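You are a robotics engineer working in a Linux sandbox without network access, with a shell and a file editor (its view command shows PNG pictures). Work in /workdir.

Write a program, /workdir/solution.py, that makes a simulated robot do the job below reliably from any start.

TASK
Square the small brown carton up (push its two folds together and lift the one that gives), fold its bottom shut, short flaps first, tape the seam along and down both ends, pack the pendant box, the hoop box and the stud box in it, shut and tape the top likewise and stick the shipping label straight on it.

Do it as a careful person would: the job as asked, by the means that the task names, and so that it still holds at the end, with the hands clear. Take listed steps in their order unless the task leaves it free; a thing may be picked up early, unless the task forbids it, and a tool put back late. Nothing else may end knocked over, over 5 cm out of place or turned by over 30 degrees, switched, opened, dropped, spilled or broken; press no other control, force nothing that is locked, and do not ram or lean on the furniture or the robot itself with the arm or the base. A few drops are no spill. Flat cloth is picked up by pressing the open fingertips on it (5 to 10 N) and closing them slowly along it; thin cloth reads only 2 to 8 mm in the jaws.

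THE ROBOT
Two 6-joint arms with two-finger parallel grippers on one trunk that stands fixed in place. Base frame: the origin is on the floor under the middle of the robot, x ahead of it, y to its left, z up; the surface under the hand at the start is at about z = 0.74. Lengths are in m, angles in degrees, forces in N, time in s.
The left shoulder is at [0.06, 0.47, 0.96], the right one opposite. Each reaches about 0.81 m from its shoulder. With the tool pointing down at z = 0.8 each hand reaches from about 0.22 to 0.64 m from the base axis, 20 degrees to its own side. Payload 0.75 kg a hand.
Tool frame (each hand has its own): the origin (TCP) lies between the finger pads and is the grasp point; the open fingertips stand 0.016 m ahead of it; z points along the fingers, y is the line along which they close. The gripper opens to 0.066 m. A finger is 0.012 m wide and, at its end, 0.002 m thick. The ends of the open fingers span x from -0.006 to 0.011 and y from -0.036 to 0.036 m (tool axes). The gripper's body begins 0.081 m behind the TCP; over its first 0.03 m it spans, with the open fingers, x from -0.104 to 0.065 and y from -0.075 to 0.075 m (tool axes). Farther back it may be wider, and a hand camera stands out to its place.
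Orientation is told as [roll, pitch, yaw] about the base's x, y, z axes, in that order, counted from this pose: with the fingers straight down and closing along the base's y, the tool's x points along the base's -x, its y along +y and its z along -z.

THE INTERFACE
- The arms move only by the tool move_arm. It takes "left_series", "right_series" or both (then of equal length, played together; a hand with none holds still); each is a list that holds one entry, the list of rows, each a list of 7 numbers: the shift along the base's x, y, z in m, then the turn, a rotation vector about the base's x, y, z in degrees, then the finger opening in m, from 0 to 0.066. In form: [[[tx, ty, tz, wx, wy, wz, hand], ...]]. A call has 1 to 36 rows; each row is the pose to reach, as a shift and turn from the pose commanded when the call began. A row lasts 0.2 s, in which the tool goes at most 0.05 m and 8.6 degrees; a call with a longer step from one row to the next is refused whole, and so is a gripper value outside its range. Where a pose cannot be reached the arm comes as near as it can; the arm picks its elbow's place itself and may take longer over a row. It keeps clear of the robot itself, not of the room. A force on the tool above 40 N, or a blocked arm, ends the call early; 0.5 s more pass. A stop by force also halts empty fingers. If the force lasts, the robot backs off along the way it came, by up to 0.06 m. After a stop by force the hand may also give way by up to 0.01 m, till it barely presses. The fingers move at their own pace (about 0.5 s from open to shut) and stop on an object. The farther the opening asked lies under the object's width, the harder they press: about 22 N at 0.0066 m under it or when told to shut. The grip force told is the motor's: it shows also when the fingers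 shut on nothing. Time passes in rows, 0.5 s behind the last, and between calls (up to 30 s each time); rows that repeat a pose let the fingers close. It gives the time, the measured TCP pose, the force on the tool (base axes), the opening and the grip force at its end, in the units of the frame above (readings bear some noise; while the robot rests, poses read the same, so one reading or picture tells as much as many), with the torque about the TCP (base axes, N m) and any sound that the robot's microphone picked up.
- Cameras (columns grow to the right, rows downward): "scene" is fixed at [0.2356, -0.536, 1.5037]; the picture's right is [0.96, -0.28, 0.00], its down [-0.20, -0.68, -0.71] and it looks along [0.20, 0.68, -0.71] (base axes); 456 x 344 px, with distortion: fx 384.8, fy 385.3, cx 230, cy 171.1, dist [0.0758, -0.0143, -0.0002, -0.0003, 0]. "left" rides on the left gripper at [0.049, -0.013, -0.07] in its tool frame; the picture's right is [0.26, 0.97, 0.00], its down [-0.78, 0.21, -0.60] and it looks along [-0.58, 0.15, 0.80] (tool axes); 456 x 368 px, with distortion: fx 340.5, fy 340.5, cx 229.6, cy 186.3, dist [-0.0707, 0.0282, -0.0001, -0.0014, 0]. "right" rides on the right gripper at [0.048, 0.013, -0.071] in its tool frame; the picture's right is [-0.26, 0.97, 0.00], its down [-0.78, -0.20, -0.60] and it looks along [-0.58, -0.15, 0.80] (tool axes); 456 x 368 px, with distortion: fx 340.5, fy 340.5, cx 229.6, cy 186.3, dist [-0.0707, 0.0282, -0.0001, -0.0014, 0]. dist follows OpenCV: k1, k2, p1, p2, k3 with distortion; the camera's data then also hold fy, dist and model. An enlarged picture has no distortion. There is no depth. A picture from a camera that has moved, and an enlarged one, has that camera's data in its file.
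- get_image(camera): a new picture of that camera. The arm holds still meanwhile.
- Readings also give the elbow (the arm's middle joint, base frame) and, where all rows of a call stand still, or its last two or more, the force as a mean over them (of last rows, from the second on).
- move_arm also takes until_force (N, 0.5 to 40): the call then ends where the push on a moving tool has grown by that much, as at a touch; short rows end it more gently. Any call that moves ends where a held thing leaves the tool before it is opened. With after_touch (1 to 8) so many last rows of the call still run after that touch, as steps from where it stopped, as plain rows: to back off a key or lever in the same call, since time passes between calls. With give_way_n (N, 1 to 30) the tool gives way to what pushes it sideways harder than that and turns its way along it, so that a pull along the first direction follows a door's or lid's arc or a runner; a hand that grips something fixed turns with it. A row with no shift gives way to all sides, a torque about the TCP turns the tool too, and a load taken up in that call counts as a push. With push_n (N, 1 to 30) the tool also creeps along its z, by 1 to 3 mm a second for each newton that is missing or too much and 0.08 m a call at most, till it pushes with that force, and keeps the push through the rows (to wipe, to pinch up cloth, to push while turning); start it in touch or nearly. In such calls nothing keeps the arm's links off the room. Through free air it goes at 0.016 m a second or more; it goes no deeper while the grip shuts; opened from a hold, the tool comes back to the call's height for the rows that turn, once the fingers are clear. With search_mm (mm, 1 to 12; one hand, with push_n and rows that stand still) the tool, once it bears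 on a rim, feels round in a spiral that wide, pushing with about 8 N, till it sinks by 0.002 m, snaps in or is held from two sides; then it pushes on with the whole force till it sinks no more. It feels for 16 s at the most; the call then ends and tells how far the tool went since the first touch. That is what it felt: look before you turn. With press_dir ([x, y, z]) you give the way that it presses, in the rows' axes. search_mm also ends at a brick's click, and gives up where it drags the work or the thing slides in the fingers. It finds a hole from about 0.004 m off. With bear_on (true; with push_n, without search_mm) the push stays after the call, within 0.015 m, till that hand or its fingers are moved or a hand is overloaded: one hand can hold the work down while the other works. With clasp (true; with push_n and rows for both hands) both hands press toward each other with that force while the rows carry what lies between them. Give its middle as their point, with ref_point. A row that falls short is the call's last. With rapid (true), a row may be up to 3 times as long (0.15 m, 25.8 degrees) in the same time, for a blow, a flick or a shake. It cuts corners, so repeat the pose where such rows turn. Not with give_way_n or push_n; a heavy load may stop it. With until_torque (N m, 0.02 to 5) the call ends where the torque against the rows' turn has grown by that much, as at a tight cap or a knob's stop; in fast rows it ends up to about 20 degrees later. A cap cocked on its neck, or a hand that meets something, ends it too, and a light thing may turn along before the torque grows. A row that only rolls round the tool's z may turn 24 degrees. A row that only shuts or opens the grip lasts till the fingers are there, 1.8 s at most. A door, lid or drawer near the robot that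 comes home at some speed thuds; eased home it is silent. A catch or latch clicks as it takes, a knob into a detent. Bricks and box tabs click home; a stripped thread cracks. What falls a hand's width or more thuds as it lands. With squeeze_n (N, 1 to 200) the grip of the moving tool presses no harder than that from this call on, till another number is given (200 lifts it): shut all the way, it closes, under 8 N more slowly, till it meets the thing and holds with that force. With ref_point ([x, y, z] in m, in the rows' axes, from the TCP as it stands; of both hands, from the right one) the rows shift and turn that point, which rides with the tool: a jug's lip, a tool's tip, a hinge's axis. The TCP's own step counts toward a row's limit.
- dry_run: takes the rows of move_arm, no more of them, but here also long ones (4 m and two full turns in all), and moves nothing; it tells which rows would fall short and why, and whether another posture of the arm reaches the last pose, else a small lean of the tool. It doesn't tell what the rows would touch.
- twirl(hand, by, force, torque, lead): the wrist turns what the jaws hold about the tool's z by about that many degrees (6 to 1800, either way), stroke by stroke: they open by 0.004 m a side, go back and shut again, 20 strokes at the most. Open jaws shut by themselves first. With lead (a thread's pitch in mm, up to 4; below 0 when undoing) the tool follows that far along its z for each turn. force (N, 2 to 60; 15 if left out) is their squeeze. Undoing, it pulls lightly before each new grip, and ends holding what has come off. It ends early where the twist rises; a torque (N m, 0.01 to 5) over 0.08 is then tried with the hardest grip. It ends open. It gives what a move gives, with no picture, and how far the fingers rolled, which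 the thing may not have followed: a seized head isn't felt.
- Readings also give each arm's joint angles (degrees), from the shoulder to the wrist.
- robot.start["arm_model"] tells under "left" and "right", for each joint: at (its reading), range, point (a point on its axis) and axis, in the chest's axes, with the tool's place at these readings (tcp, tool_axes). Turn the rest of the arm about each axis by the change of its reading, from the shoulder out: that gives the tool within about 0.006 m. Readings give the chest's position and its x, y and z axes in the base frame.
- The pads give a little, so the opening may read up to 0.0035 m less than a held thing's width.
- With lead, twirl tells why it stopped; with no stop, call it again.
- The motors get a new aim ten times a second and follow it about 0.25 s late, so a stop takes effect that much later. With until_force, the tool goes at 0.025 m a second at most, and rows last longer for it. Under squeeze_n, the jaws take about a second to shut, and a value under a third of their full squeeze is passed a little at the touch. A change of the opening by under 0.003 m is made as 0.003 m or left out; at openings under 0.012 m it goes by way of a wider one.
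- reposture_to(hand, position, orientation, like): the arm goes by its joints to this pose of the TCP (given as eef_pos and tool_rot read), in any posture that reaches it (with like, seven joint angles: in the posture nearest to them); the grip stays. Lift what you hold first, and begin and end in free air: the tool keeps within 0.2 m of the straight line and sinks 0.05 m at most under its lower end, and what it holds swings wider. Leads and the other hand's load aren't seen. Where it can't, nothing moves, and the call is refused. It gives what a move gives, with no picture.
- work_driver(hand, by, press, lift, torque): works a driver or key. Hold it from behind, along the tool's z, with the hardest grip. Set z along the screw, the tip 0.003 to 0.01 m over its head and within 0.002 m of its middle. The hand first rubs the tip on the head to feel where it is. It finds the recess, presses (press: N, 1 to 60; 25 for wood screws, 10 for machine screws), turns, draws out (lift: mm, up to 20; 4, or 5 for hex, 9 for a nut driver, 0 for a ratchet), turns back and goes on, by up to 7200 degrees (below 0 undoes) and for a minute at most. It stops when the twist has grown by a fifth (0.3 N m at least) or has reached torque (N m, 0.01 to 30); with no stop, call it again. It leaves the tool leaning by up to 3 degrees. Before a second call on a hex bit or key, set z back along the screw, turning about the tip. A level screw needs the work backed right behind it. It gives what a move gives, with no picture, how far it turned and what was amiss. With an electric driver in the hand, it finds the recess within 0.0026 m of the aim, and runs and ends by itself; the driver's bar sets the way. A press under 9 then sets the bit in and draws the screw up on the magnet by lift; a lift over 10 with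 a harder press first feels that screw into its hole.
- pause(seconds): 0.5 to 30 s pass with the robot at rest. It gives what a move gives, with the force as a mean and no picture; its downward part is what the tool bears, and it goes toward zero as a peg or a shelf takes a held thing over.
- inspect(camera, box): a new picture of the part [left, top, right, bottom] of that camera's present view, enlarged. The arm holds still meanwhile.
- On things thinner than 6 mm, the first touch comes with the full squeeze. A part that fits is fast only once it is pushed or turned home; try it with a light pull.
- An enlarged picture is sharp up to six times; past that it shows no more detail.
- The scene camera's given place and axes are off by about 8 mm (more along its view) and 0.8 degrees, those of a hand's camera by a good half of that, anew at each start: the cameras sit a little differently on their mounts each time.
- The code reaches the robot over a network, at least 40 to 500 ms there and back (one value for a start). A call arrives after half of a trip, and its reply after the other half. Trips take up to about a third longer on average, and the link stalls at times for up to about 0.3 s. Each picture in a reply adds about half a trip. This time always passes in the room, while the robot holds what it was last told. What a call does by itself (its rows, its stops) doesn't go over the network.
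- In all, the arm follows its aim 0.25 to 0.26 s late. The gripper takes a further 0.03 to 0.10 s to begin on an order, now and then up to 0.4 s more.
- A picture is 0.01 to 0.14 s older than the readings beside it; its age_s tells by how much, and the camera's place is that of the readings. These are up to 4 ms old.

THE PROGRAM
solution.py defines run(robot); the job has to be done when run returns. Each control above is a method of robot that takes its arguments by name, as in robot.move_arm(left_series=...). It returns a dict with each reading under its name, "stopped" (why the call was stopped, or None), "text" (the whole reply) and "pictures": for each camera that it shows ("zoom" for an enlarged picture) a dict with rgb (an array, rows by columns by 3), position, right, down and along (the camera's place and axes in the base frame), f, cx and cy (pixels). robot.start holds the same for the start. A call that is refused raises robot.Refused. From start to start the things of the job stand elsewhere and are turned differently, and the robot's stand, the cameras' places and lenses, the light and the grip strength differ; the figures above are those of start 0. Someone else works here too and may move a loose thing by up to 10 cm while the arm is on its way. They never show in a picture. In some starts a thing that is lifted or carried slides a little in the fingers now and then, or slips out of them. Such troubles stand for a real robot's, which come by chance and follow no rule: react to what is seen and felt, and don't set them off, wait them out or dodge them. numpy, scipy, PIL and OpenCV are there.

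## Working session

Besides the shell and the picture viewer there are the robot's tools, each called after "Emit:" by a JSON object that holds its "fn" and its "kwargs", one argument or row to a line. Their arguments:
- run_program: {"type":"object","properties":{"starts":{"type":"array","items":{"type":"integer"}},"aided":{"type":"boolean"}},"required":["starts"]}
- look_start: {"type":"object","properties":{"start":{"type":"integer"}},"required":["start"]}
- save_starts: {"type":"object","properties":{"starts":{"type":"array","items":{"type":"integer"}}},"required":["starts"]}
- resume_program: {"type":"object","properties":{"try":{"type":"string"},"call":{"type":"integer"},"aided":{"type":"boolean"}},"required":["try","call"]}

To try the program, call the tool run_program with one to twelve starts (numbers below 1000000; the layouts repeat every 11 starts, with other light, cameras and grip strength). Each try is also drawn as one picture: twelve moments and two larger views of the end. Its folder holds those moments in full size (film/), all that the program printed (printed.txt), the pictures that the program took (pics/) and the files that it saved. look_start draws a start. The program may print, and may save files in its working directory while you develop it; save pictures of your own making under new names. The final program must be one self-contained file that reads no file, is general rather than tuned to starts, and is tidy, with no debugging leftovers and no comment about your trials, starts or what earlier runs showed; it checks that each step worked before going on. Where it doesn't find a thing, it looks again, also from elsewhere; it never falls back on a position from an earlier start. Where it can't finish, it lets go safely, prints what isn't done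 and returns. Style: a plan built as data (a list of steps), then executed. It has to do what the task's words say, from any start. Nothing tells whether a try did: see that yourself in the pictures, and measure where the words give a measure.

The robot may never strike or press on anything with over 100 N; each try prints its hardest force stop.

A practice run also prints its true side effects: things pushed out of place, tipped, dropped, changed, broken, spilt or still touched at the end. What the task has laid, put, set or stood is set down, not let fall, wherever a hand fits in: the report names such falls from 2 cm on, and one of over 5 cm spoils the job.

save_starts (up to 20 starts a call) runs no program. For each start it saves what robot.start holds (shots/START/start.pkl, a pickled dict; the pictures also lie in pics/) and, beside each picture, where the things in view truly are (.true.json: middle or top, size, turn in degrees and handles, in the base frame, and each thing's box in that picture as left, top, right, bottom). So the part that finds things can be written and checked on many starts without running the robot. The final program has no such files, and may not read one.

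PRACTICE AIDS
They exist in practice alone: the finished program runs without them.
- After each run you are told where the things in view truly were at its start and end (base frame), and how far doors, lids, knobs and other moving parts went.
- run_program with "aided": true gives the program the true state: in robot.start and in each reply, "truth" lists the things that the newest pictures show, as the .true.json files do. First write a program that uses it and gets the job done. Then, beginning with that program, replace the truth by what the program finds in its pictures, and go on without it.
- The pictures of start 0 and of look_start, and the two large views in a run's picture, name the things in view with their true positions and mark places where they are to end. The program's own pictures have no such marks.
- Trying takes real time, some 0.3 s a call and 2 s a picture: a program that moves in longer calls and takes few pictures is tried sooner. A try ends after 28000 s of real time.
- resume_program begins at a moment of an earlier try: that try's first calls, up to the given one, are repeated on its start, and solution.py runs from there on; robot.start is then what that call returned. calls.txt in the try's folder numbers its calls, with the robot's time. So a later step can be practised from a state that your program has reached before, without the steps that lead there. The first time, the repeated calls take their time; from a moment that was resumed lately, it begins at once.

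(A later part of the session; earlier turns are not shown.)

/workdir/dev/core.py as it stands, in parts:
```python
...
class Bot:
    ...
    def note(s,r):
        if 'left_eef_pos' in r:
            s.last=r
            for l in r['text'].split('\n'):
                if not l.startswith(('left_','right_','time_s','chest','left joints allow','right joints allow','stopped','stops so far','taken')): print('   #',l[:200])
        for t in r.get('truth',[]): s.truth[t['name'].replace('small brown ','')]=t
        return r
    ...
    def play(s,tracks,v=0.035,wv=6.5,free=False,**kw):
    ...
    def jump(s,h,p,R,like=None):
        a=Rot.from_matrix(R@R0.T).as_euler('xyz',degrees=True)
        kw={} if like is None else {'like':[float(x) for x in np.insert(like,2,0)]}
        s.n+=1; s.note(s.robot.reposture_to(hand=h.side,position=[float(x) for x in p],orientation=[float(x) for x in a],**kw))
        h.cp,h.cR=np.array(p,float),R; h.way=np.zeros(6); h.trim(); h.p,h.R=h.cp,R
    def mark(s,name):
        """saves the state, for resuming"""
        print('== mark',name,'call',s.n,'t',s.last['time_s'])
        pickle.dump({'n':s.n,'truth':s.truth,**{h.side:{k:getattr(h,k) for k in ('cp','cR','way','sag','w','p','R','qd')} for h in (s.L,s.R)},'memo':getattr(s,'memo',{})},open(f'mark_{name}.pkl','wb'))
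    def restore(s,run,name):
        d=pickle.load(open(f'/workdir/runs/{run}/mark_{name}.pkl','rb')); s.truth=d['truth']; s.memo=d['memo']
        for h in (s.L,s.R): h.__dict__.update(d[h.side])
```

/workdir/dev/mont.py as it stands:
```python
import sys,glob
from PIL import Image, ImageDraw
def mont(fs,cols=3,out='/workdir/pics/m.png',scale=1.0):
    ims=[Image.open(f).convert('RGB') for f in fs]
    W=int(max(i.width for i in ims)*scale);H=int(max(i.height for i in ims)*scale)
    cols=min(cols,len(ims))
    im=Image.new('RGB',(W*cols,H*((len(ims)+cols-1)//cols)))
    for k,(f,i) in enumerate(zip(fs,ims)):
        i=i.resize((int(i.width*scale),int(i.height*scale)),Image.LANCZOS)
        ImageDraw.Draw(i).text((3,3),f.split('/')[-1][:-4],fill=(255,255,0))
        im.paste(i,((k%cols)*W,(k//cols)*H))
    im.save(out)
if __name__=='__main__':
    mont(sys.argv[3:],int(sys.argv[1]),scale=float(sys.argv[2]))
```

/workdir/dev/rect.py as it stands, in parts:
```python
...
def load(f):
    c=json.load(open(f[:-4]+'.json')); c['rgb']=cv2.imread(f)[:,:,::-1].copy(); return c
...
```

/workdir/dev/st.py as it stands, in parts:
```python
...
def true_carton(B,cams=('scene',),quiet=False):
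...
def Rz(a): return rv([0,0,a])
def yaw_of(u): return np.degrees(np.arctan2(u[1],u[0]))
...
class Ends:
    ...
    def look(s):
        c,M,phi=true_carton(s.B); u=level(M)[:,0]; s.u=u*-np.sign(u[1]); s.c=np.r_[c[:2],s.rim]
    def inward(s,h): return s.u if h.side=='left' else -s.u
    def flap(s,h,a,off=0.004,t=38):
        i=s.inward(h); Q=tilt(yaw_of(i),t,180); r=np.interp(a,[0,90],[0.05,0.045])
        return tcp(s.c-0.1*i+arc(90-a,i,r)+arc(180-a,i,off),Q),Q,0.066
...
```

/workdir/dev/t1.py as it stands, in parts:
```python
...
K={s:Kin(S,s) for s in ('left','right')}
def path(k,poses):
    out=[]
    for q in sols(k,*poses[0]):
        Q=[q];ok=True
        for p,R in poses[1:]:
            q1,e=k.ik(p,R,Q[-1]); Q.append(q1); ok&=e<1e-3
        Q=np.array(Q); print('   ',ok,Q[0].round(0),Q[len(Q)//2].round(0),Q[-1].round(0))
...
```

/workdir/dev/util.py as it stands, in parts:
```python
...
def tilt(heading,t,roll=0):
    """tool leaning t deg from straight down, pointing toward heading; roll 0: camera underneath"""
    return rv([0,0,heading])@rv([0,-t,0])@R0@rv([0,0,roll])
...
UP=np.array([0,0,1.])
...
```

```bash
cd /workdir; cat dev/st.py; cat solution.py; cat dev/show.sh dev/last.sh dev/t1.py
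```

```text
from util import *
def tcp(tip,R): return np.array(tip,float)-0.016*R[:,2]
def true_carton(B,cams=('scene',),quiet=False):
    B.truth={k:v for k,v in B.truth.items() if 'carton' not in k}
    for c in cams: B.pic(c)
    E={k[7:]:v for k,v in B.truth.items() if k.startswith('carton ') and 'pivot' in v}
    phi=[(180-v['now'] if k=='back wall' else v['now']) for k,v in E.items() if 'wall' in k]
    phi=phi[0] if phi else 90.
    c,s=np.cos(np.radians(phi)),np.sin(np.radians(phi)); a=np.array([0.1,0,0]); b=0.075*np.array([c,0,s]); v=np.array([0,1.,0]); n=np.array([s,0,-c])
    M={'right wall':(a-b,-v),'back wall':(a+b,-v),'left wall':(b-a,-v)}
    for nm,sg in (('bottom',-1),('top',1)):
        M[f'front {nm} flap']=(-b+sg*0.0457*v-[0,0,0.0015],sg*a/0.1); M[f'back {nm} flap']=(b+sg*0.0457*v+[0,0,0.002],-sg*a/0.1)
        M[f'left {nm} flap']=(-a+sg*0.0418*v-0.002*n,-sg*b/0.075); M[f'right {nm} flap']=(a+sg*0.0418*v+0.002*n,sg*b/0.075)
    P=np.array([M[k][0] for k in E]); Q=np.array([E[k]['pivot'] for k in E])
    R=Rot.align_vectors(np.vstack([Q-Q.mean(0),[0.03*np.array(E[k]['axis']) for k in E]]),np.vstack([P-P.mean(0),[0.03*M[k][1] for k in E]]))[0].as_matrix()
    o=Q.mean(0)-R@P.mean(0)
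    if not quiet: print(f"  t{B.last['time_s']} carton",o.round(3),'u',R[:,0].round(2),'v',R[:,1].round(2),'phi',round(phi,1),' '.join(k[0]+k.split()[1][0].replace('b','B')+f":{v['now']:.0f}" for k,v in sorted(E.items()) if 'flap' in k and abs(v['now'])>2))
    return o,R,phi

def Rz(a): return rv([0,0,a])
def yaw_of(u): return np.degrees(np.arctan2(u[1],u[0]))
def wrap(a): return (a+180)%360-180
def arc(phi,u,r=0.15): return r*(np.cos(np.radians(phi))*u+np.sin(np.radians(phi))*UP)
def park(B): B.play({B.L:[([0.33,0.42,1.05],R0)],B.R:[([0.33,-0.42,1.05],R0)]},free=True)
def move_box(B,h,name,dest,yaw):
  for k in range(3):
    t=B.truth[name]; y=(t['yaw']-(45 if h.side=='right' else -45)+90)%180-90+(45 if h.side=='right' else -45)
    R=Rz(y)@R0; p=np.array(t['centre'])+0.007*UP
    B.fly(h,(p+0.12*UP,R,0.066),(p+0.05*UP,)); B.go(h,p,v=0.02); B.go(h,w=0)
    R1=Rz(yaw)@R0; d=np.array([*dest,p[2]])
    B.fly(h,(p+0.045*UP,),(d+0.045*UP,R1))
    if h.width<0.04: B.fly(h,(h.p+0.1*UP,None,0.066)); B.fly(h,([0.33,-0.42,1.05],R0)); B.pic(); continue
    B.go(h,d-0.002*UP,v=0.012); B.go(h,w=0.066); B.fly(h,(d+0.12*UP,)); return
def touch(B,h,d,dist,step=0.003):
    """steps along d until something stands in the way"""
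    log=[]; F=-h.force@d
    for k in range(int(dist/step)):
        a=h.pos; B.go(h,h.p+step*d); m=(h.pos-a)@d; log.append(f'{m*1000:.1f}/{-h.force@d:.0f}')
        lost=m<0.0006 and -h.force@d>F+3; F=-h.force@d
        if lost: break
    print('  touch',h.side[0],h.pos,' '.join(log)); return lost
def touch_down(B,h,tip,R,w,z=T):
    p=tcp([tip[0],tip[1],z+0.014],R)
    B.fly(h,(p+0.07*UP,R,w),(p+0.02*UP,)); B.go(h,p,v=0.01); return touch(B,h,-UP,0.045)
def slide_blank(B,goal,gyaw):
    L=B.L
    for k in range(3):
        o,Rc,phi=true_carton(B); u=Rc[:,0]; c=o-0.075*u; yaw=yaw_of(u)
        d=np.r_[np.array(goal)-c[:2],0]; a=wrap(gyaw-yaw)
        if np.linalg.norm(d)<0.02 and abs(a)<6: break
        touch_down(B,L,c+0.02*u,Rz(yaw)@R0,0.066,T+0.01)
        p=L.p; B.play({L:[(p,)]*3+[(p+d+(Rz(a)@u-u)*0.02+0.004*unit(d),Rz(a)@L.R)]},v=0.012,wv=3,push_n=7); print(L)
        B.go(L,L.p+0.05*UP); B.jump(L,L.pos+[0,0.15,0.15],R0)
def begin(B):
    for h in (B.L,B.R): B.jump(h,h.pos+0.02*UP,R0)
def open_blank(B):
    L,R=B.L,B.R
    o,Rc,phi=true_carton(B); yaw=yaw_of(Rc[:,0]); u=Rz(yaw)[:,0]; c=o-0.075*u
    touch_down(B,L,c-0.12*u,tilt(yaw,19,180),0); print(L)
    touch_down(B,R,c+0.27*u,tilt(yaw+180,15),0); z=R.pos[2]; B.go(R,np.r_[R.p[:2],z+0.005])
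    for k in range(14):
        p=R.p-0.005*u; p[2]+=(z+0.005-R.pos[2])*(1 if k==0 else 0.7)
        B.go(R,p)
        if R.dp@u>0.005: break
    print(k,R,L.force)
    tip=R.pos+0.016*R.R[:,2]-0.015*u; h=tip-arc(2,u)
    def at(a): Q=tilt(yaw+180,15+a*0.25); return tcp(h+arc(a,u)+0.009*u*np.clip((a-35)/30,0,1)-0.003*UP*np.clip((a-35)/30,0,1),Q),Q
    B.play({R:[at(a) for a in (10,20,30)]},v=0.01); print(R,L); true_carton(B)
    B.play({R:[at(a) for a in (40,50,60,70,77)]},v=0.01); print(R,L); true_carton(B)
    B.play({R:[at(a) for a in range(70,29,-10)]},v=0.02); B.fly(R,(R.p+0.07*u+0.02*UP,)); 
def hinge_of(B,quiet=False):
    o,Rc,phi=true_carton(B,quiet=quiet); yaw=yaw_of(Rc[:,0]); u=Rz(yaw)[:,0]
    h=o+0.1*u-0.5*arc(phi,u); h[2]=T+0.002
    return h,u,yaw,phi
def feel(B,h,d,n=14,z=None,lag=0.005):
    """steps sideways until the hand lags"""
    for k in range(n):
        p=h.p+0.005*d
        if z is not None: p[2]+=(z-h.pos[2])*0.7
        B.go(h,p)
        if k and -h.dp@d>lag: return k
def overbend(B,top):
    L,R=B.L,B.R
    h,u,yaw,phi=hinge_of(B); assert phi>15
    def pose(F,t):
        Q=tilt(yaw+180,t,90); y=Q[:,1]*-np.sign(Q[:,1]@u)
        return tcp(F-0.033*y,Q),Q,0.066
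    a0=18; F=h+arc(a0,u)-0.03*u+0.006*UP
    B.fly(R,pose(F+0.03*u+0.07*UP,20),pose(F+0.04*UP,20)); B.play({R:[pose(F,20)]},v=0.012); true_carton(B)
    p=R.p; k=feel(B,R,-u,z=R.p[2]); print(k,R); B.pic('right'); F=F+(R.p-p)-arc(a0,u); true_carton(B)
    def at(a,dz=0,t=20): return pose(F+arc(a,u)+dz*UP,t)
    B.play({R:[at(a,0.002) for a in range(a0+8,51,8)]+[at(60,0.001),at(70,0,18),at(76,-0.003,15),at(78,-0.008,12)]},v=0.01); print(R,L.force); true_carton(B)
    B.go(L,L.p-0.02*u+0.012*UP,v=0.01); B.fly(L,(L.p-0.1*u+0.04*UP,),(L.p-0.15*u+0.15*UP,))
    B.play({R:[at(a,np.interp(a,[100,120],[-0.008,0]),np.interp(a,[80,110,136],[12,10,16])) for a in (90,100,110,120,130,top)]},v=0.01); print(R); true_carton(B)
    B.play({R:[at(a,0.004,14) for a in range(top-10,89,-10)]},v=0.01)
    B.fly(R,(R.p+0.04*u+0.06*UP,),(R.p+0.2*u+0.08*UP,)); true_carton(B)
def level(R):
    """nearest frame whose axes are level or plumb"""
    k=np.argmax(abs(R[2])); M=R.copy(); M[:,k]=UP*np.sign(R[2,k]); j=(k+1)%3
    M[:,j]=unit(M[:,j]*[1,1,0]); M[:,(k+2)%3]=np.cross(M[:,k],M[:,j]); return M
def stand_up(B,goal):
    L,R=B.L,B.R; c,M,phi=true_carton(B); u,v,n=level(M).T; t=np.radians(15)
    def both(c,A,gap):
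        out={}
        for h,sg in ((L,1),(R,-1)):
            Q=A@frame(sg*np.cos(t)*u+np.sin(t)*v,x=-v); out[h]=(tcp(c+A@(0.022*n-sg*gap*u),Q),Q,0.066)
        return out
    def run(seq,**kw): B.play({h:[both(*s)[h] for s in seq] for h in (L,R)},**kw); print(L,'\n',R)
    I=np.eye(3)
    for h in (L,R):
        p,Q,w=both(c+0.08*UP,I,0.17)[h]; B.go(h,h.p+0.05*UP,w=0.066); B.jump(h,p,Q,like=[30,25,135,135,75,-80])
    run([(c,I,0.15),(c,I,0.125)],free=True); run([(c,I,0.094)],v=0.01); true_carton(B)
    g=np.r_[goal,T+0.122]; A=lambda a: Rz(wrap(-90-yaw_of(u))*a/90)@rv(-a*u)
    run([(c+0.09*UP,I,0.094)],v=0.02); true_carton(B)
    run([((c+0.09*UP)*(1-a/90)+(g+0.045*UP)*a/90,A(a),0.094) for a in range(10,91,10)],wv=5); true_carton(B)
    run([(g-0.002*UP,A(90),0.094)],v=0.008); true_carton(B)
    run([(g,A(90),0.12)],v=0.008); run([(g+0.02*UP,A(90),0.17)],free=True); true_carton(B)
class Ends:
    def __init__(s,B,rim):
        s.B=B; s.rim=rim; s.look()
    def look(s):
        c,M,phi=true_carton(s.B); u=level(M)[:,0]; s.u=u*-np.sign(u[1]); s.c=np.r_[c[:2],s.rim]
    def inward(s,h): return s.u if h.side=='left' else -s.u
    def flap(s,h,a,off=0.004,t=38):
        i=s.inward(h); Q=tilt(yaw_of(i),t,180); r=np.interp(a,[0,90],[0.05,0.045])
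        return tcp(s.c-0.1*i+arc(90-a,i,r)+arc(180-a,i,off),Q),Q,0.066
    def wall(s,h,off,depth=0.015,t=55):
        i=s.inward(h); Q=tilt(yaw_of(i),t,180)
        return tcp(s.c-(0.104+off)*i-depth*UP,Q),Q,0.066
import sys,time; sys.path.insert(0,'/workdir/dev')
from st import *
def run(robot):
    B=Bot(robot); L,R=B.L,B.R; B.restore('031_start7','stood'); B.n=99
    E=Ends(B,0.9035)
    for h in (L,R):
        B.go(h,h.p+0.04*UP); B.jump(h,[0.33,0.3 if h is L else -0.26,1.06],R0,like=[30,25,100,0,60,0])
    for h,g in ((R,L),(L,R)):
        i=E.inward(g); hinge=E.c-0.1*i; ax=np.cross(UP,i)
        def at(a,w,r=0.058):
            M=rv(a*ax); Q=M@tilt(yaw_of(-i),20,90 if h is R else -90) if 0 else M@tilt(yaw_of(-i),0,90 if h is R else -90)
            return hinge+M@(r*UP),Q,w
        B.fly(h,at(10,0.04,0.15),at(8,0.04,0.1)); B.play({h:[at(8,0.04)]},v=0.015); B.play({h:[at(3,0.04)]}); B.go(h,w=0); print(h); true_carton(B)
        if h is R:
            B.go(h,h.p+0.02*UP,v=0.01); true_carton(B); B.note(robot.pause(seconds=5)); true_carton(B); B.go(h,h.p-0.02*UP,v=0.01)
        for a in (10,20,30,45): B.play({h:[at(a,0)]},wv=3); print(h,B.last[h.side+'_ft_torque']); true_carton(B)
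        if h is L: B.note(robot.pause(seconds=30))
        B.play({h:[at(35,0.05)]}); B.fly(h,at(30,0.05,0.14),([0.33,0.3 if h is L else -0.26,1.06],R0,0.066)); E.look()
    B.mark('broken')
    B.fly(L,E.flap(L,10,0.05)); B.play({L:[E.flap(L,a,0.012) for a in range(20,101,10)]},v=0.015); print(L); true_carton(B)
    B.note(robot.pause(seconds=30)); true_carton(B)
    B.play({L:[E.flap(L,a,0.012) for a in range(90,19,-10)]},v=0.015); true_carton(B)
#!/bin/bash
# show.sh cols scale [grep pattern] [max]
D=$(ls -d /workdir/runs/* | tail -1); python3 /workdir/dev/mont.py $1 $2 $(ls $D/pics/*.png | grep -v /000_ | grep -E "${3:-.}" | ${4:-head -20})
#!/bin/bash
D=$(ls -d /workdir/runs/* | tail -1); cut -c1-${2:-190} $D/printed.txt | tail -${1:-60}
import sys; sys.path.insert(0,'/workdir/dev')
from st import *
S=pickle.load(open('/workdir/shots/7/start.pkl','rb'))
K={s:Kin(S,s) for s in ('left','right')}
def path(k,poses):
    out=[]
    for q in sols(k,*poses[0]):
        Q=[q];ok=True
        for p,R in poses[1:]:
            q1,e=k.ik(p,R,Q[-1]); Q.append(q1); ok&=e<1e-3
        Q=np.array(Q); print('   ',ok,Q[0].round(0),Q[len(Q)//2].round(0),Q[-1].round(0))
if __name__=='__main__':
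  u=np.array([0,-1.,0]);v=np.array([1.,0,0])
  for side,sg in (('left',1),('right',-1)):
    for up in (1,-1):
        P=[]
        for a in range(0,91,10):
            M=rv([0,a,0]); t=np.radians(15); z=sg*np.cos(t)*u+np.sin(t)*v
            Q=M@frame(z,x=-up*v); P.append((tcp(np.array([0.345,0.04,0.9])-sg*0.104*u+M@(0.015*UP),Q),Q))
        print(side,'camera up' if up>0 else 'camera down'); path(K[side],P)
    for d in (1,-1):
      for up in (1,-1):
        P=[]
        for a in range(0,181,10):
            M=rv([0,d*a,0]); t=np.radians(np.interp(a,[0,180],[10,-30])); z=sg*np.cos(t)*u-np.sin(t)*UP
            Q=M@frame(z,x=up*UP); P.append((tcp(np.array([0.345,0.04,0.9])-sg*0.104*u,Q),Q))
        print(side,'flip',d,'camera up' if up>0 else 'camera down','at first'); path(K[side],P)
```

View /workdir/start0/pics/000_scene.png

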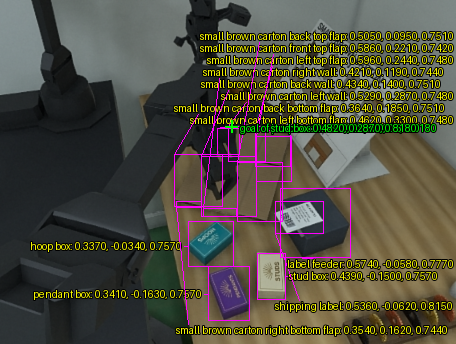

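```bash
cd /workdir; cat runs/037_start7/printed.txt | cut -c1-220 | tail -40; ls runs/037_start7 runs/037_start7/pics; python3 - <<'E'
import json
d=json.load(open('/workdir/shots/7/pics/000_scene.true.json'))
print(type(d))
for t in (d if isinstance(d,list) else d.get('things',d)): print(t)
E
```

```text
  t143.8 carton [0.334 0.031 0.861] u [-0.24 -0.97 -0.  ] v [-0.  0. -1.] phi 91.5 
Traceback (most recent call last):
  File "solution.py", line 13, in run
    B.fly(h,at(10,0.04,0.15),at(8,0.04,0.1)); B.play({h:[at(8,0.04)]},v=0.015); B.play({h:[at(3,0.04)]}); B.go(h,w=0); print(h); true_carton(B)
    ~~~~~^^^^^^^^^^^^^^^^^^^^^^^^^^^^^^^^^^^
  File "/workdir/dev/core.py", line 90, in fly
    def fly(s,h,*poses,**kw): return s.play({h:list(poses)},free=True,**kw)
                                     ~~~~~~^^^^^^^^^^^^^^^^^^^^^^^^^^^^^^^^
  File "/workdir/dev/core.py", line 61, in play
    rows={h:h.commands(dense[h]) for h in hs}
            ~~~~~~~~~~^^^^^^^^^^
  File "/workdir/dev/core.py", line 30, in commands
    if e>0.006: raise Exception(f'unreachable {s.side} {p.round(3)} z {R[:,2].round(2)} q {q.round(0)} {e:.3f}')
                ^^^^^^^^^^^^^^^^^^^^^^^^^^^^^^^^^^^^^^^^^^^^^^^^^^^^^^^^^^^^^^^^^^^^^^^^^^^^^^^^^^^^^^^^^^^^^^^^
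Exception: unreachable right [0.348 0.037 1.053] z [ 0.03  0.14 -0.99] q [ 60.  47.  18.   3. 105.  72.] 0.019
runs/037_start7:
calls.txt
film
film.png
pics
printed.txt
solution.py

runs/037_start7/pics:
125_scene.json
125_scene.png
126_scene.json
126_scene.png
<class 'dict'>
{'name': 'pendant box', 'centre': [0.26, -0.044, 0.757], 'size': [0.09, 0.055, 0.034], 'yaw': 0.0, 'tilt': 0, 'foot_top_z': [0.74, 0.774], 'box': [215, 268, 260, 313]}
{'name': 'small brown carton inside', 'top': [0.33, 0.275, 0.818], 'size': [0.188, 0.138], 'yaw': -90.0}
{'name': 'hoop box', 'centre': [0.549, 0.082, 0.757], 'size': [0.09, 0.055, 0.034], 'yaw': -180.0, 'tilt': 0, 'foot_top_z': [0.74, 0.774], 'box': [296, 177, 340, 210]}
{'name': 'stud box', 'centre': [0.413, -0.146, 0.757], 'size': [0.09, 0.055, 0.034], 'yaw': 34.0, 'tilt': 0, 'foot_top_z': [0.74, 0.774], 'box': [305, 274, 346, 328]}
{'name': 'shipping label', 'centre': [0.563, -0.05, 0.815], 'size': [0.06, 0.09, 0.0], 'yaw': -90.0, 'tilt': 0, 'foot_top_z': [0.814, 0.816], 'box': [336, 205, 385, 243]}
{'name': 'small brown carton right wall', 'centre': [0.37, 0.1, 0.744], 'moves': 'turns', 'axis': [-1.0, 0.0, 0.0], 'pivot': [0.37, 0.175, 0.743], 'now': 2.0, 'shut_open': [90.0, 0.0]}
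{'name': 'small brown carton left wall', 'centre': [0.37, 0.3, 0.748], 'moves': 'turns', 'axis': [-1.0, 0.0, 0.0], 'pivot': [0.37, 0.225, 0.749], 'now': 2.0, 'shut_open': [90.0, 0.0], 'box': [189, 140, 242, 189]}
{'name': 'small brown carton back wall', 'centre': [0.37, 0.125, 0.751], 'moves': 'turns', 'axis': [-1.0, 0.0, 0.0], 'pivot': [0.37, 0.025, 0.749], 'now': 178.0, 'shut_open': [90.0, 0.0], 'box': [212, 176, 262, 253]}
{'name': 'small brown carton right bottom flap', 'centre': [0.29, 0.1, 0.744], 'handles': [[0.26, 0.124, 0.744]], 'moves': 'turns', 'axis': [0.0, 1.0, -0.03], 'pivot': [0.328, 0.1, 0.744], 'now': -0.0, 'shut_open': [90.0, 0.0], 'box': [221, 253, 248, 266]}
{'name': 'small brown carton left top flap', 'centre': [0.45, 0.3, 0.748], 'handles': [[0.48, 0.3, 0.748]], 'moves': 'turns', 'axis': [0.0, 1.0, -0.03], 'pivot': [0.412, 0.3, 0.748], 'now': 0.0, 'shut_open': [90.0, 0.0], 'box': [217, 131, 253, 176]}
{'name': 'small brown carton front top flap', 'centre': [0.454, 0.275, 0.742], 'handles': [[0.484, 0.275, 0.742]], 'moves': 'turns', 'axis': [0.0, -1.0, 0.0], 'pivot': [0.416, 0.275, 0.742], 'now': 0.0, 'shut_open': [90.0, 0.0]}
{'name': 'small brown carton back bottom flap', 'centre': [0.286, 0.125, 0.751], 'handles': [[0.256, 0.093, 0.751]], 'moves': 'turns', 'axis': [0.0, -1.0, 0.0], 'pivot': [0.324, 0.125, 0.751], 'now': 0.0, 'shut_open': [90.0, 0.0], 'box': [185, 190, 248, 266]}
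{'name': 'small brown carton right top flap', 'centre': [0.45, 0.1, 0.744], 'handles': [[0.48, 0.1, 0.744]], 'moves': 'turns', 'axis': [0.0, -1.0, 0.03], 'pivot': [0.412, 0.1, 0.744], 'now': -0.0, 'shut_open': [90.0, 0.0]}
{'name': 'small brown carton left bottom flap', 'centre': [0.29, 0.3, 0.748], 'handles': [[0.26, 0.276, 0.749]], 'moves': 'turns', 'axis': [0.0, -1.0, 0.03], 'pivot': [0.328, 0.3, 0.748], 'now': 0.0, 'shut_open': [90.0, 0.0], 'box': [165, 151, 212, 200]}
{'name': 'small brown carton back top flap', 'centre': [0.454, 0.125, 0.751], 'handles': [[0.484, 0.125, 0.751]], 'moves': 'turns', 'axis': [0.0, 1.0, 0.0], 'pivot': [0.416, 0.125, 0.751], 'now': 0.0, 'shut_open': [90.0, 0.0], 'box': [244, 176, 309, 230]}
{'name': 'small brown carton front bottom flap', 'centre': [0.286, 0.275, 0.742], 'handles': [[0.256, 0.307, 0.742]], 'moves': 'turns', 'axis': [0.0, 1.0, 0.0], 'pivot': [0.324, 0.275, 0.742], 'now': 0.0, 'shut_open': [90.0, 0.0], 'box': [164, 162, 212, 218]}
```

```bash
cd /workdir; cat > /tmp/a.py <<'E'
import sys; sys.path.insert(0,'/workdir/dev')
from t1 import *
c=np.array([0.334,0.031,0.9035]); u=Rz(-104)[:,0]
for side in ('left','right'):
  for nm,i in (('leftflap',u),('rightflap',-u)):
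    for lean in (0,25):
      for roll in (90,-90):
        hinge=c-0.1*i; ax=np.cross(UP,i)
        P=[]
        for a in range(0,41,10):
            M=rv(a*ax); Q=M@rv(-lean*np.sign(i[1])*i)@tilt(yaw_of(-i),0,roll)
            Q=M@rv(-lean*np.sign(i[1])*i)@tilt(yaw_of(-i)+90,0,roll-90)
            P.append((hinge+M@(0.058*UP),Q))
        print(side,nm,lean,roll,P[0][1][:,2].round(2),P[0][1][:,1].round(2)); path(K[side],P)
E
python3 /tmp/a.py
```

```text
left leftflap 0 90 [ 0.  0. -1.] [-0.24 -0.97  0.  ]
    True [  49.   20.   81.   -0.   78. -145.] [  57.   32.   64.  -15.   97. -137.] [  63.   49.   43.  -28.  117. -138.]
left leftflap 0 -90 [ 0.  0. -1.] [0.24 0.97 0.  ]
    True [49. 20. 81.  0. 79. 35.] [ 57.  32.  64. -15.  97.  43.] [ 63.  49.  43. -28. 117.  42.]
left leftflap 25 90 [ 0.41 -0.1  -0.91] [-0.24 -0.97 -0.  ]
    True [  56.    9.  101.  -21.   52. -128.] [  64.   20.   87.  -33.   73. -124.] [  69.   34.   73.  -43.   91. -128.]
    True [ 56.   9. 101. 159. -52.  52.] [ 64.  20.  87. 147. -73.  56.] [ 69.  34.  73. 137. -91.  52.]
left leftflap 25 -90 [ 0.41 -0.1  -0.91] [0.24 0.97 0.  ]
    True [ 56.   9. 101. -21.  52.  52.] [ 64.  21.  87. -33.  73.  56.] [ 69.  34.  73. -43.  91.  52.]
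    True [  56.    9.  101.  159.  -53. -128.] [  64.   21.   87.  147.  -73. -124.] [  69.   34.   73.  137.  -91. -128.]
left rightflap 0 90 [ 0.  0. -1.] [0.24 0.97 0.  ]
left rightflap 0 -90 [ 0.  0. -1.] [-0.24 -0.97  0.  ]
left rightflap 25 90 [ 0.41 -0.1  -0.91] [ 0.24  0.97 -0.  ]
    True [ 72.  41.  50. -22.  76.  61.] [ 67.  26.  79. -12.  45.  63.] [61. 19. 98. 18. 18. 41.]
    False [  72.   41.   50.  158.  -76. -119.] [  67.   26.   79.  168.  -46. -117.] [  61.   19.   98.  175.  -18. -137.]
left rightflap 25 -90 [ 0.41 -0.1  -0.91] [-0.24 -0.97 -0.  ]
    True [  72.   41.   50.  -22.   76. -119.] [  67.   26.   79.  -12.   45. -117.] [  61.   19.   99.   17.   18. -139.]
    False [ 72.  41.  50. 158. -76.  61.] [ 67.  26.  79. 168. -45.  63.] [ 61.  19.  98. 175. -18.  43.]
right leftflap 0 90 [ 0.  0. -1.] [-0.24 -0.97  0.  ]
right leftflap 0 -90 [ 0.  0. -1.] [0.24 0.97 0.  ]
right leftflap 25 90 [ 0.41 -0.1  -0.91] [-0.24 -0.97 -0.  ]
right leftflap 25 -90 [ 0.41 -0.1  -0.91] [0.24 0.97 0.  ]
right rightflap 0 90 [ 0.  0. -1.] [0.24 0.97 0.  ]
    False [58. 25. 74.  0. 81. 72.] [ 61.  47.  38.  -6. 114.  74.] [ 63.  67.   8. -12. 126.  70.]
right rightflap 0 -90 [ 0.  0. -1.] [-0.24 -0.97  0.  ]
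    False [  58.   25.   74.   -0.   81. -108.] [  61.   47.   38.   -6.  114. -106.] [  63.   67.    8.  -13.  126. -110.]
right rightflap 25 90 [ 0.41 -0.1  -0.91] [ 0.24  0.97 -0.  ]
    False [ 68.  22.  83. -26.  74.  89.] [ 70.  40.  54. -28. 101.  77.] [ 71.  70.   3. -41. 126.  53.]
    False [ 68.  22.  83. 154. -74. -91.] [  70.   40.   54.  152. -101. -103.] [  72.   70.    3.  139. -105. -127.]
right rightflap 25 -90 [ 0.41 -0.1  -0.91] [-0.24 -0.97 -0.  ]
    False [ 68.  22.  83. -26.  74. -91.] [  70.   40.   54.  -28.  101. -103.] [  71.   70.    3.  -41.  126. -127.]
    False [ 68.  22.  83. 154. -74.  89.] [  70.   40.   54.  152. -101.   77.] [  72.   70.    3.  139. -105.   53.]
```

```bash
cd /workdir; cat > solution.py <<'E'
import sys,time; sys.path.insert(0,'/workdir/dev')
from st import *
def run(robot):
    B=Bot(robot); L,R=B.L,B.R; B.restore('031_start7','stood'); B.n=99
    E=Ends(B,0.9035)
    for h in (L,R):
        B.go(h,h.p+0.04*UP); B.jump(h,[0.33,0.3 if h is L else -0.36,1.06],R0,like=[30,25,100,0,60,0])
    h=L
    for g,lean in ((L,5),(R,25)):
        i=E.inward(g); hinge=E.c-0.1*i; ax=np.cross(UP,i)
        def at(a,w,r=0.058):
            M=rv(a*ax); Q=M@rv(lean*E.u)@tilt(yaw_of(E.u)+90,0,0)
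            return hinge+M@(r*UP),Q,w
        B.fly(h,at(15,0.05,0.15),at(8,0.05,0.1)); B.play({h:[at(5,0.05)]},v=0.015); B.play({h:[at(0,0.05)]}); B.go(h,w=0); print(h); true_carton(B); B.pic('left')
        if g is L:
            B.go(h,h.p+0.02*UP,v=0.01); true_carton(B); B.note(robot.pause(seconds=5)); true_carton(B); B.go(h,h.p-0.02*UP,v=0.01)
        for a in (10,20,30,42): B.play({h:[at(a,0)]},wv=3); print(h,B.last[h.side+'_ft_torque']); true_carton(B)
        if g is R: B.note(robot.pause(seconds=30))
        B.play({h:[at(32,0.05)]}); B.fly(h,at(28,0.05,0.14),([0.33,0.3,1.06],R0,0.066)); E.look()
    B.mark('broken')
    B.fly(L,E.flap(L,10,0.05)); B.play({L:[E.flap(L,a,0.012) for a in range(20,101,10)]},v=0.015); print(L); true_carton(B)
    B.note(robot.pause(seconds=30)); true_carton(B)
    B.play({L:[E.flap(L,a,0.012) for a in range(90,19,-10)]},v=0.015); true_carton(B)
E
```

```text
(no output)
```

Emit:
{"fn": "resume_program", "kwargs": {
  "try": "031_start7",
  "call": 99,
  "aided": true
}}

```text
start 7: the program ran to its end; ended at 266 s after 52 calls; force stops 0; side effects: none; picture: runs/038_start7/film.png
truly, at the start (base frame, m): pendant box middle [0.26, -0.044, 0.757], turned 0.0 degrees; small brown carton inside top [0.33, 0.275, 0.818], turned -90.0 degrees; hoop box middle [0.549, 0.082, 0.757], turned -180.0 degrees; stud box middle [0.413, -0.146, 0.757], turned 34.0 degrees; shipping label middle [0.563, -0.05, 0.815], turned -90.0 degrees; small brown carton right wall middle [0.37, 0.1, 0.744], turned to 2.0 degrees (shut 90.0, open 0.0); small brown carton left wall middle [0.37, 0.3, 0.748], turned to 2.0 degrees (shut 90.0, open 0.0); small brown carton back wall middle [0.37, 0.125, 0.751], turned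 to 178.0 degrees (shut 90.0, open 0.0); small brown carton right bottom flap middle [0.29, 0.1, 0.744], turned to -0.0 degrees (shut 90.0, open 0.0); small brown carton left top flap middle [0.45, 0.3, 0.748], turned to 0.0 degrees (shut 90.0, open 0.0); small brown carton front top flap middle [0.454, 0.275, 0.742], turned to 0.0 degrees (shut 90.0, open 0.0); small brown carton back bottom flap middle [0.286, 0.125, 0.751], turned to 0.0 degrees (shut 90.0, open 0.0); small brown carton right top flap middle [0.45, 0.1, 0.744], turned to -0.0 degrees (shut 90.0, open 0.0); small brown carton left bottom flap middle [0.29, 0.3, 0.748], turned to 0.0 degrees (shut 90.0, open 0.0); small brown carton back top flap middle [0.454, 0.125, 0.751], turned to 0.0 degrees (shut 90.0, open 0.0); small brown carton front bottom flap middle [0.286, 0.275, 0.742], turned to 0.0 degrees (shut 90.0, open 0.0)
truly, at the end (base frame, m): small brown carton middle [0.247, -0.007, 0.861], turned -80.0 degrees; pendant box middle [0.288, -0.56, 0.757], turned 4.0 degrees; small brown carton inside top [0.323, 0.006, 0.901], turned -80.0 degrees; hoop box middle [0.549, 0.082, 0.757], turned -180.0 degrees; stud box middle [0.285, -0.468, 0.757], turned 2.0 degrees; shipping label middle [0.563, -0.05, 0.815], turned -90.0 degrees; small brown carton left bottom flap middle [0.307, 0.097, 0.941], turned to 0.8 degrees (shut 90.0, open 0.0); small brown carton left wall middle [0.307, 0.098, 0.861], turned to 83.1 degrees (shut 90.0, open 0.0); small brown carton back bottom flap middle [0.401, 0.002, 0.945], turned to -0.0 degrees (shut 90.0, open 0.0); small brown carton front bottom flap middle [0.248, -0.006, 0.945], turned to 0.1 degrees (shut 90.0, open 0.0); small brown carton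 back wall middle [0.401, 0.002, 0.861], turned to 96.9 degrees (shut 90.0, open 0.0); small brown carton left top flap middle [0.307, 0.098, 0.782], turned to -0.0 degrees (shut 90.0, open 0.0); small brown carton right bottom flap middle [0.34, -0.089, 0.939], turned to 21.7 degrees (shut 90.0, open 0.0); small brown carton back top flap middle [0.401, 0.002, 0.778], turned to 0.5 degrees (shut 90.0, open 0.0); small brown carton front top flap middle [0.247, -0.007, 0.778], turned to -0.2 degrees (shut 90.0, open 0.0); small brown carton right wall middle [0.341, -0.103, 0.861], turned to 83.1 degrees (shut 90.0, open 0.0)
truly, parts that move: small brown carton right wall turns from 90 (shut) to 0 (open) degrees: 2 at the start, 2 to 91.5 on the way, 83.1 at the end; small brown carton left wall turns from 90 (shut) to 0 (open) degrees: 2 at the start, 2 to 91.5 on the way, 83.1 at the end; small brown carton back wall turns from 90 (shut) to 0 (open) degrees: 178 at the start, 88.5 to 178 on the way, 96.9 at the end; small brown carton right bottom flap turns from 90 (shut) to 0 (open) degrees: -0 at the start, -0 to 41 on the way, 21.7 at the end; small brown carton left top flap turns from 90 (shut) to 0 (open) degrees: 0 at the start, 0 to 0 on the way, -0 at the end; small brown carton front top flap turns from 90 (shut) to 0 (open) degrees: 0 at the start, -5 to 0.9 on the way, -0.2 at the end; small brown carton back bottom flap turns from 90 (shut) to 0 (open) degrees: 0 at the start, 0 to 0 on the way, -0 at the end; small brown carton right top flap turns from 90 (shut) to 0 (open) degrees: -0 at the start, -0 to -0 on the way, 0 at the end
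 -0.  ] v [-0.  0. -1.] phi 90.7 
  t164.7 carton [0.337 0.03  0.861] u [-0.23 -0.97 -0.  ] v [-0.  0. -1.] phi 90.7 
l [0.3551 0.1174 0.9597] dp [-0.2 -1.1 -0.9] dR [-0.4  0.2 -0. ] F [-5.   8.1 -2.3] w 0.0 [-0.06, 0.04, -0.11]
  t167.5 carton [0.341 0.035 0.861] u [-0.2  -0.98 -0.  ] v [-0.  0. -1.] phi 85.0 
l [0.3541 0.1072 0.9573] dp [ 1.2 -1.8 -0.7] dR [-0.3  0.2 -0.1] F [-5.3  9.2 -1.5] w 0.0 [-0.08, 0.06, -0.11]
  t169.2 carton [0.341 0.035 0.861] u [-0.2  -0.98 -0.  ] v [-0.  0. -1.] phi 85.0 
l [0.3509 0.1    0.9524] dp [ 0.2 -0.1 -1.3] dR [-0.4  0.4  0.1] F [-4.6 10.9 -1.1] w 0.0 [-0.12, 0.04, -0.05]
  t171.0 carton [0.341 0.035 0.861] u [-0.2  -0.98 -0.  ] v [-0.  0. -1.] phi 85.0 
l [0.349  0.0899 0.9451] dp [ 0.7 -0.7 -1.5] dR [-0.5  0.4 -0.2] F [-5.6 11.9 -1.1] w 0.0 [-0.06, 0.0, 0.03]
  t172.7 carton [0.341 0.035 0.861] u [-0.2  -0.98 -0.  ] v [-0.  0. -1.] phi 85.0 
  t176.8 carton [0.339 0.035 0.861] u [-0.2  -0.98 -0.  ] v [-0.  0. -1.] phi 84.8 
l [ 0.3195 -0.0632  0.9611] dp [ 0.6 -0.3 -0.4] dR [ 0.4 -0.2 -0.5] F [-3.9 11.4  0.2] w 0.0025
  t183.2 carton [0.331 0.026 0.862] u [-0.15 -0.99  0.  ] v [-0. -0. -1.] phi 86.9 rB:4
l [ 0.322  -0.053   0.9595] dp [ 1.   0.1 -1.1] dR [ 0.5 -0.1 -0.2] F [  4.7 -12.2   1.8] w 0.0025 [0.27, -0.13, -0.17]
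  t185.2 carton [0.33  0.026 0.863] u [-0.13 -0.99  0.01] v [-0.   -0.01 -1.  ] phi 87.2 rB:13
l [ 0.3252 -0.0421  0.957 ] dp [ 2.3  1.4 -1. ] dR [ 0.5 -0.2 -0.1] F [  4.7 -11.2   0.4] w 0.0025 [0.31, 0.06, 0.06]
  t186.9 carton [0.333 0.028 0.865] u [-0.11 -0.99  0.03] v [-0.   -0.03 -1.  ] phi 87.2 rB:22
l [ 0.3266 -0.0318  0.9524] dp [ 1.8  2.7 -1.3] dR [ 0.7 -0.1 -0.2] F [ 3.3 -9.8 -0.6] w 0.0025 [0.33, 0.06, 0.02]
  t188.6 carton [0.335 0.031 0.866] u [-0.09 -0.99  0.05] v [-0.01 -0.05 -1.  ] phi 87.2 rB:30
l [ 0.3288 -0.0225  0.9462] dp [ 2.   2.4 -0.4] dR [ 0.4 -0.4  0. ] F [ 4.3 -9.1 -0.2] w 0.0025 [0.28, 0.15, -0.05]
  t190.3 carton [0.34  0.036 0.868] u [-0.04 -1.    0.07] v [-0.   -0.07 -1.  ] phi 86.6 rB:41
  t225.3 carton [0.341 0.054 0.861] u [-0.04 -1.   -0.  ] v [-0.  0. -1.] phi 85.1 rB:22
== mark broken call 142 t 225.3
l [0.3428 0.1179 0.9206] dp [-1.3  0.4  0.5] dR [-0.3  0.1  0.4] F [0.6 1.8 2.9] w 0.0638
  t232.4 carton [ 0.324 -0.003  0.861] u [ 0.17 -0.99 -0.  ] v [-0.  0. -1.] phi 83.1 rB:22
  t263.3 carton [ 0.324 -0.003  0.861] u [ 0.17 -0.99 -0.  ] v [-0.  0. -1.] phi 83.1 rB:22
  t265.8 carton [ 0.324 -0.003  0.861] u [ 0.17 -0.99 -0.  ] v [-0.  0. -1.] phi 83.1 rB:22
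```

```bash
cd /workdir; head -12 runs/038_start7/printed.txt | cut -c1-200; ls runs/038_start7/pics; python3 dev/mont.py 2 1.5 $(ls runs/038_start7/pics/*left.png)
```

```text
  t143.8 carton [0.334 0.031 0.861] u [-0.24 -0.97 -0.  ] v [-0.  0. -1.] phi 91.5 
l [0.3586 0.1232 0.9893] dp [ 0.9 -5.1 27.8] dR [-3.9 -2.3 -0.2] F [ 1.9 -3.  17.9] w 0.0
  t157.3 carton [0.341 0.029 0.861] u [-0.23 -0.97  0.  ] v [-0. -0. -1.] phi 91.0 bt:5 ft:-4 lB:14
  t158.8 carton [0.337 0.03  0.861] u [-0.23 -0.97 -0.  ] v [-0.  0. -1.] phi 90.7 
  t164.7 carton [0.337 0.03  0.861] u [-0.23 -0.97 -0.  ] v [-0.  0. -1.] phi 90.7 
l [0.3551 0.1174 0.9597] dp [-0.2 -1.1 -0.9] dR [-0.4  0.2 -0. ] F [-5.   8.1 -2.3] w 0.0 [-0.06, 0.04, -0.11]
  t167.5 carton [0.341 0.035 0.861] u [-0.2  -0.98 -0.  ] v [-0.  0. -1.] phi 85.0 
l [0.3541 0.1072 0.9573] dp [ 1.2 -1.8 -0.7] dR [-0.3  0.2 -0.1] F [-5.3  9.2 -1.5] w 0.0 [-0.08, 0.06, -0.11]
  t169.2 carton [0.341 0.035 0.861] u [-0.2  -0.98 -0.  ] v [-0.  0. -1.] phi 85.0 
l [0.3509 0.1    0.9524] dp [ 0.2 -0.1 -1.3] dR [-0.4  0.4  0.1] F [-4.6 10.9 -1.1] w 0.0 [-0.12, 0.04, -0.05]
  t171.0 carton [0.341 0.035 0.861] u [-0.2  -0.98 -0.  ] v [-0.  0. -1.] phi 85.0 
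l [0.349  0.0899 0.9451] dp [ 0.7 -0.7 -1.5] dR [-0.5  0.4 -0.2] F [-5.6 11.9 -1.1] w 0.0 [-0.06, 0.0, 0.03]
125_scene.json
125_scene.png
126_scene.json
126_scene.png
136_scene.json
136_scene.png
137_left.json
137_left.png
139_scene.json
139_scene.png
141_scene.json
141_scene.png
144_scene.json
144_scene.png
146_scene.json
146_scene.png
148_scene.json
148_scene.png
150_scene.json
150_scene.png
153_scene.json
153_scene.png
158_scene.json
158_scene.png
159_left.json
159_left.png
161_scene.json
161_scene.png
163_scene.json
163_scene.png
165_scene.json
165_scene.png
167_scene.json
167_scene.png
172_scene.json
172_scene.png
175_scene.json
175_scene.png
178_scene.json
178_scene.png
180_scene.json
180_scene.png
```

View /workdir/pics/m.png

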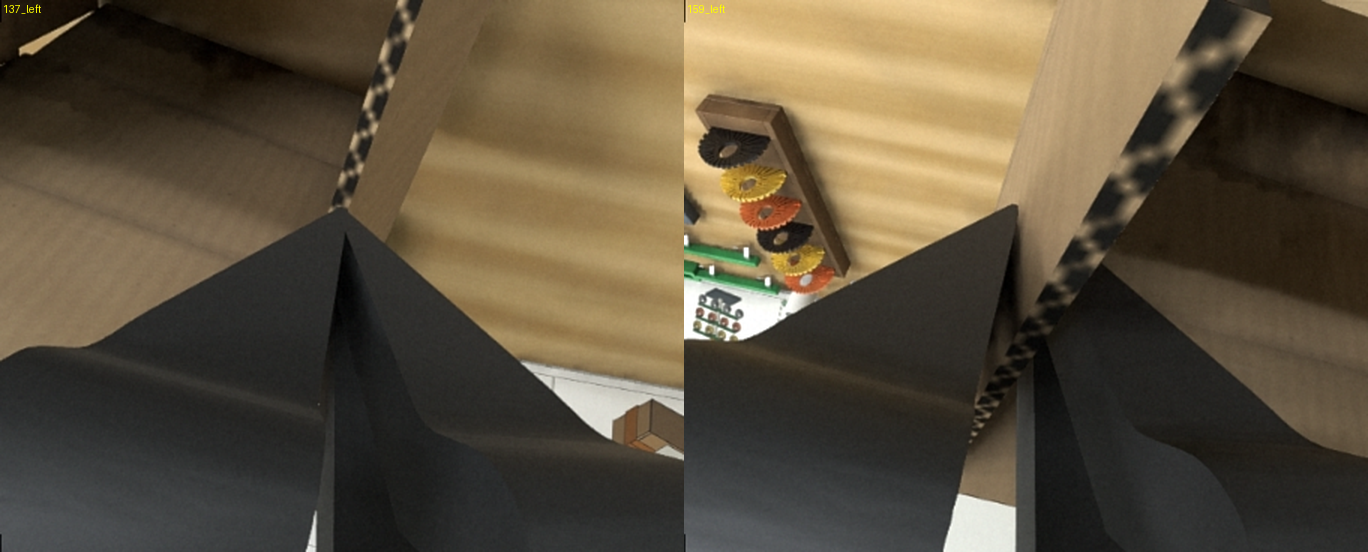

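```bash
cd /workdir; sed -n 125,140p runs/038_start7/calls.txt | cut -c1-250; python3 dev/mont.py 2 1.6 runs/038_start7/pics/{136,139,158,167}_scene.png
```

```text
125 176.8 s move_arm
126 176.9 s get_image
127 180.1 s move_arm
128 181.3 s move_arm
129 182.2 s move_arm
130 183.2 s move_arm
131 183.4 s get_image
132 183.6 s get_image
133 185.2 s move_arm
134 185.3 s get_image
135 186.9 s move_arm
136 187.0 s get_image
137 188.6 s move_arm
138 188.7 s get_image
139 190.3 s move_arm
140 190.4 s get_image
```

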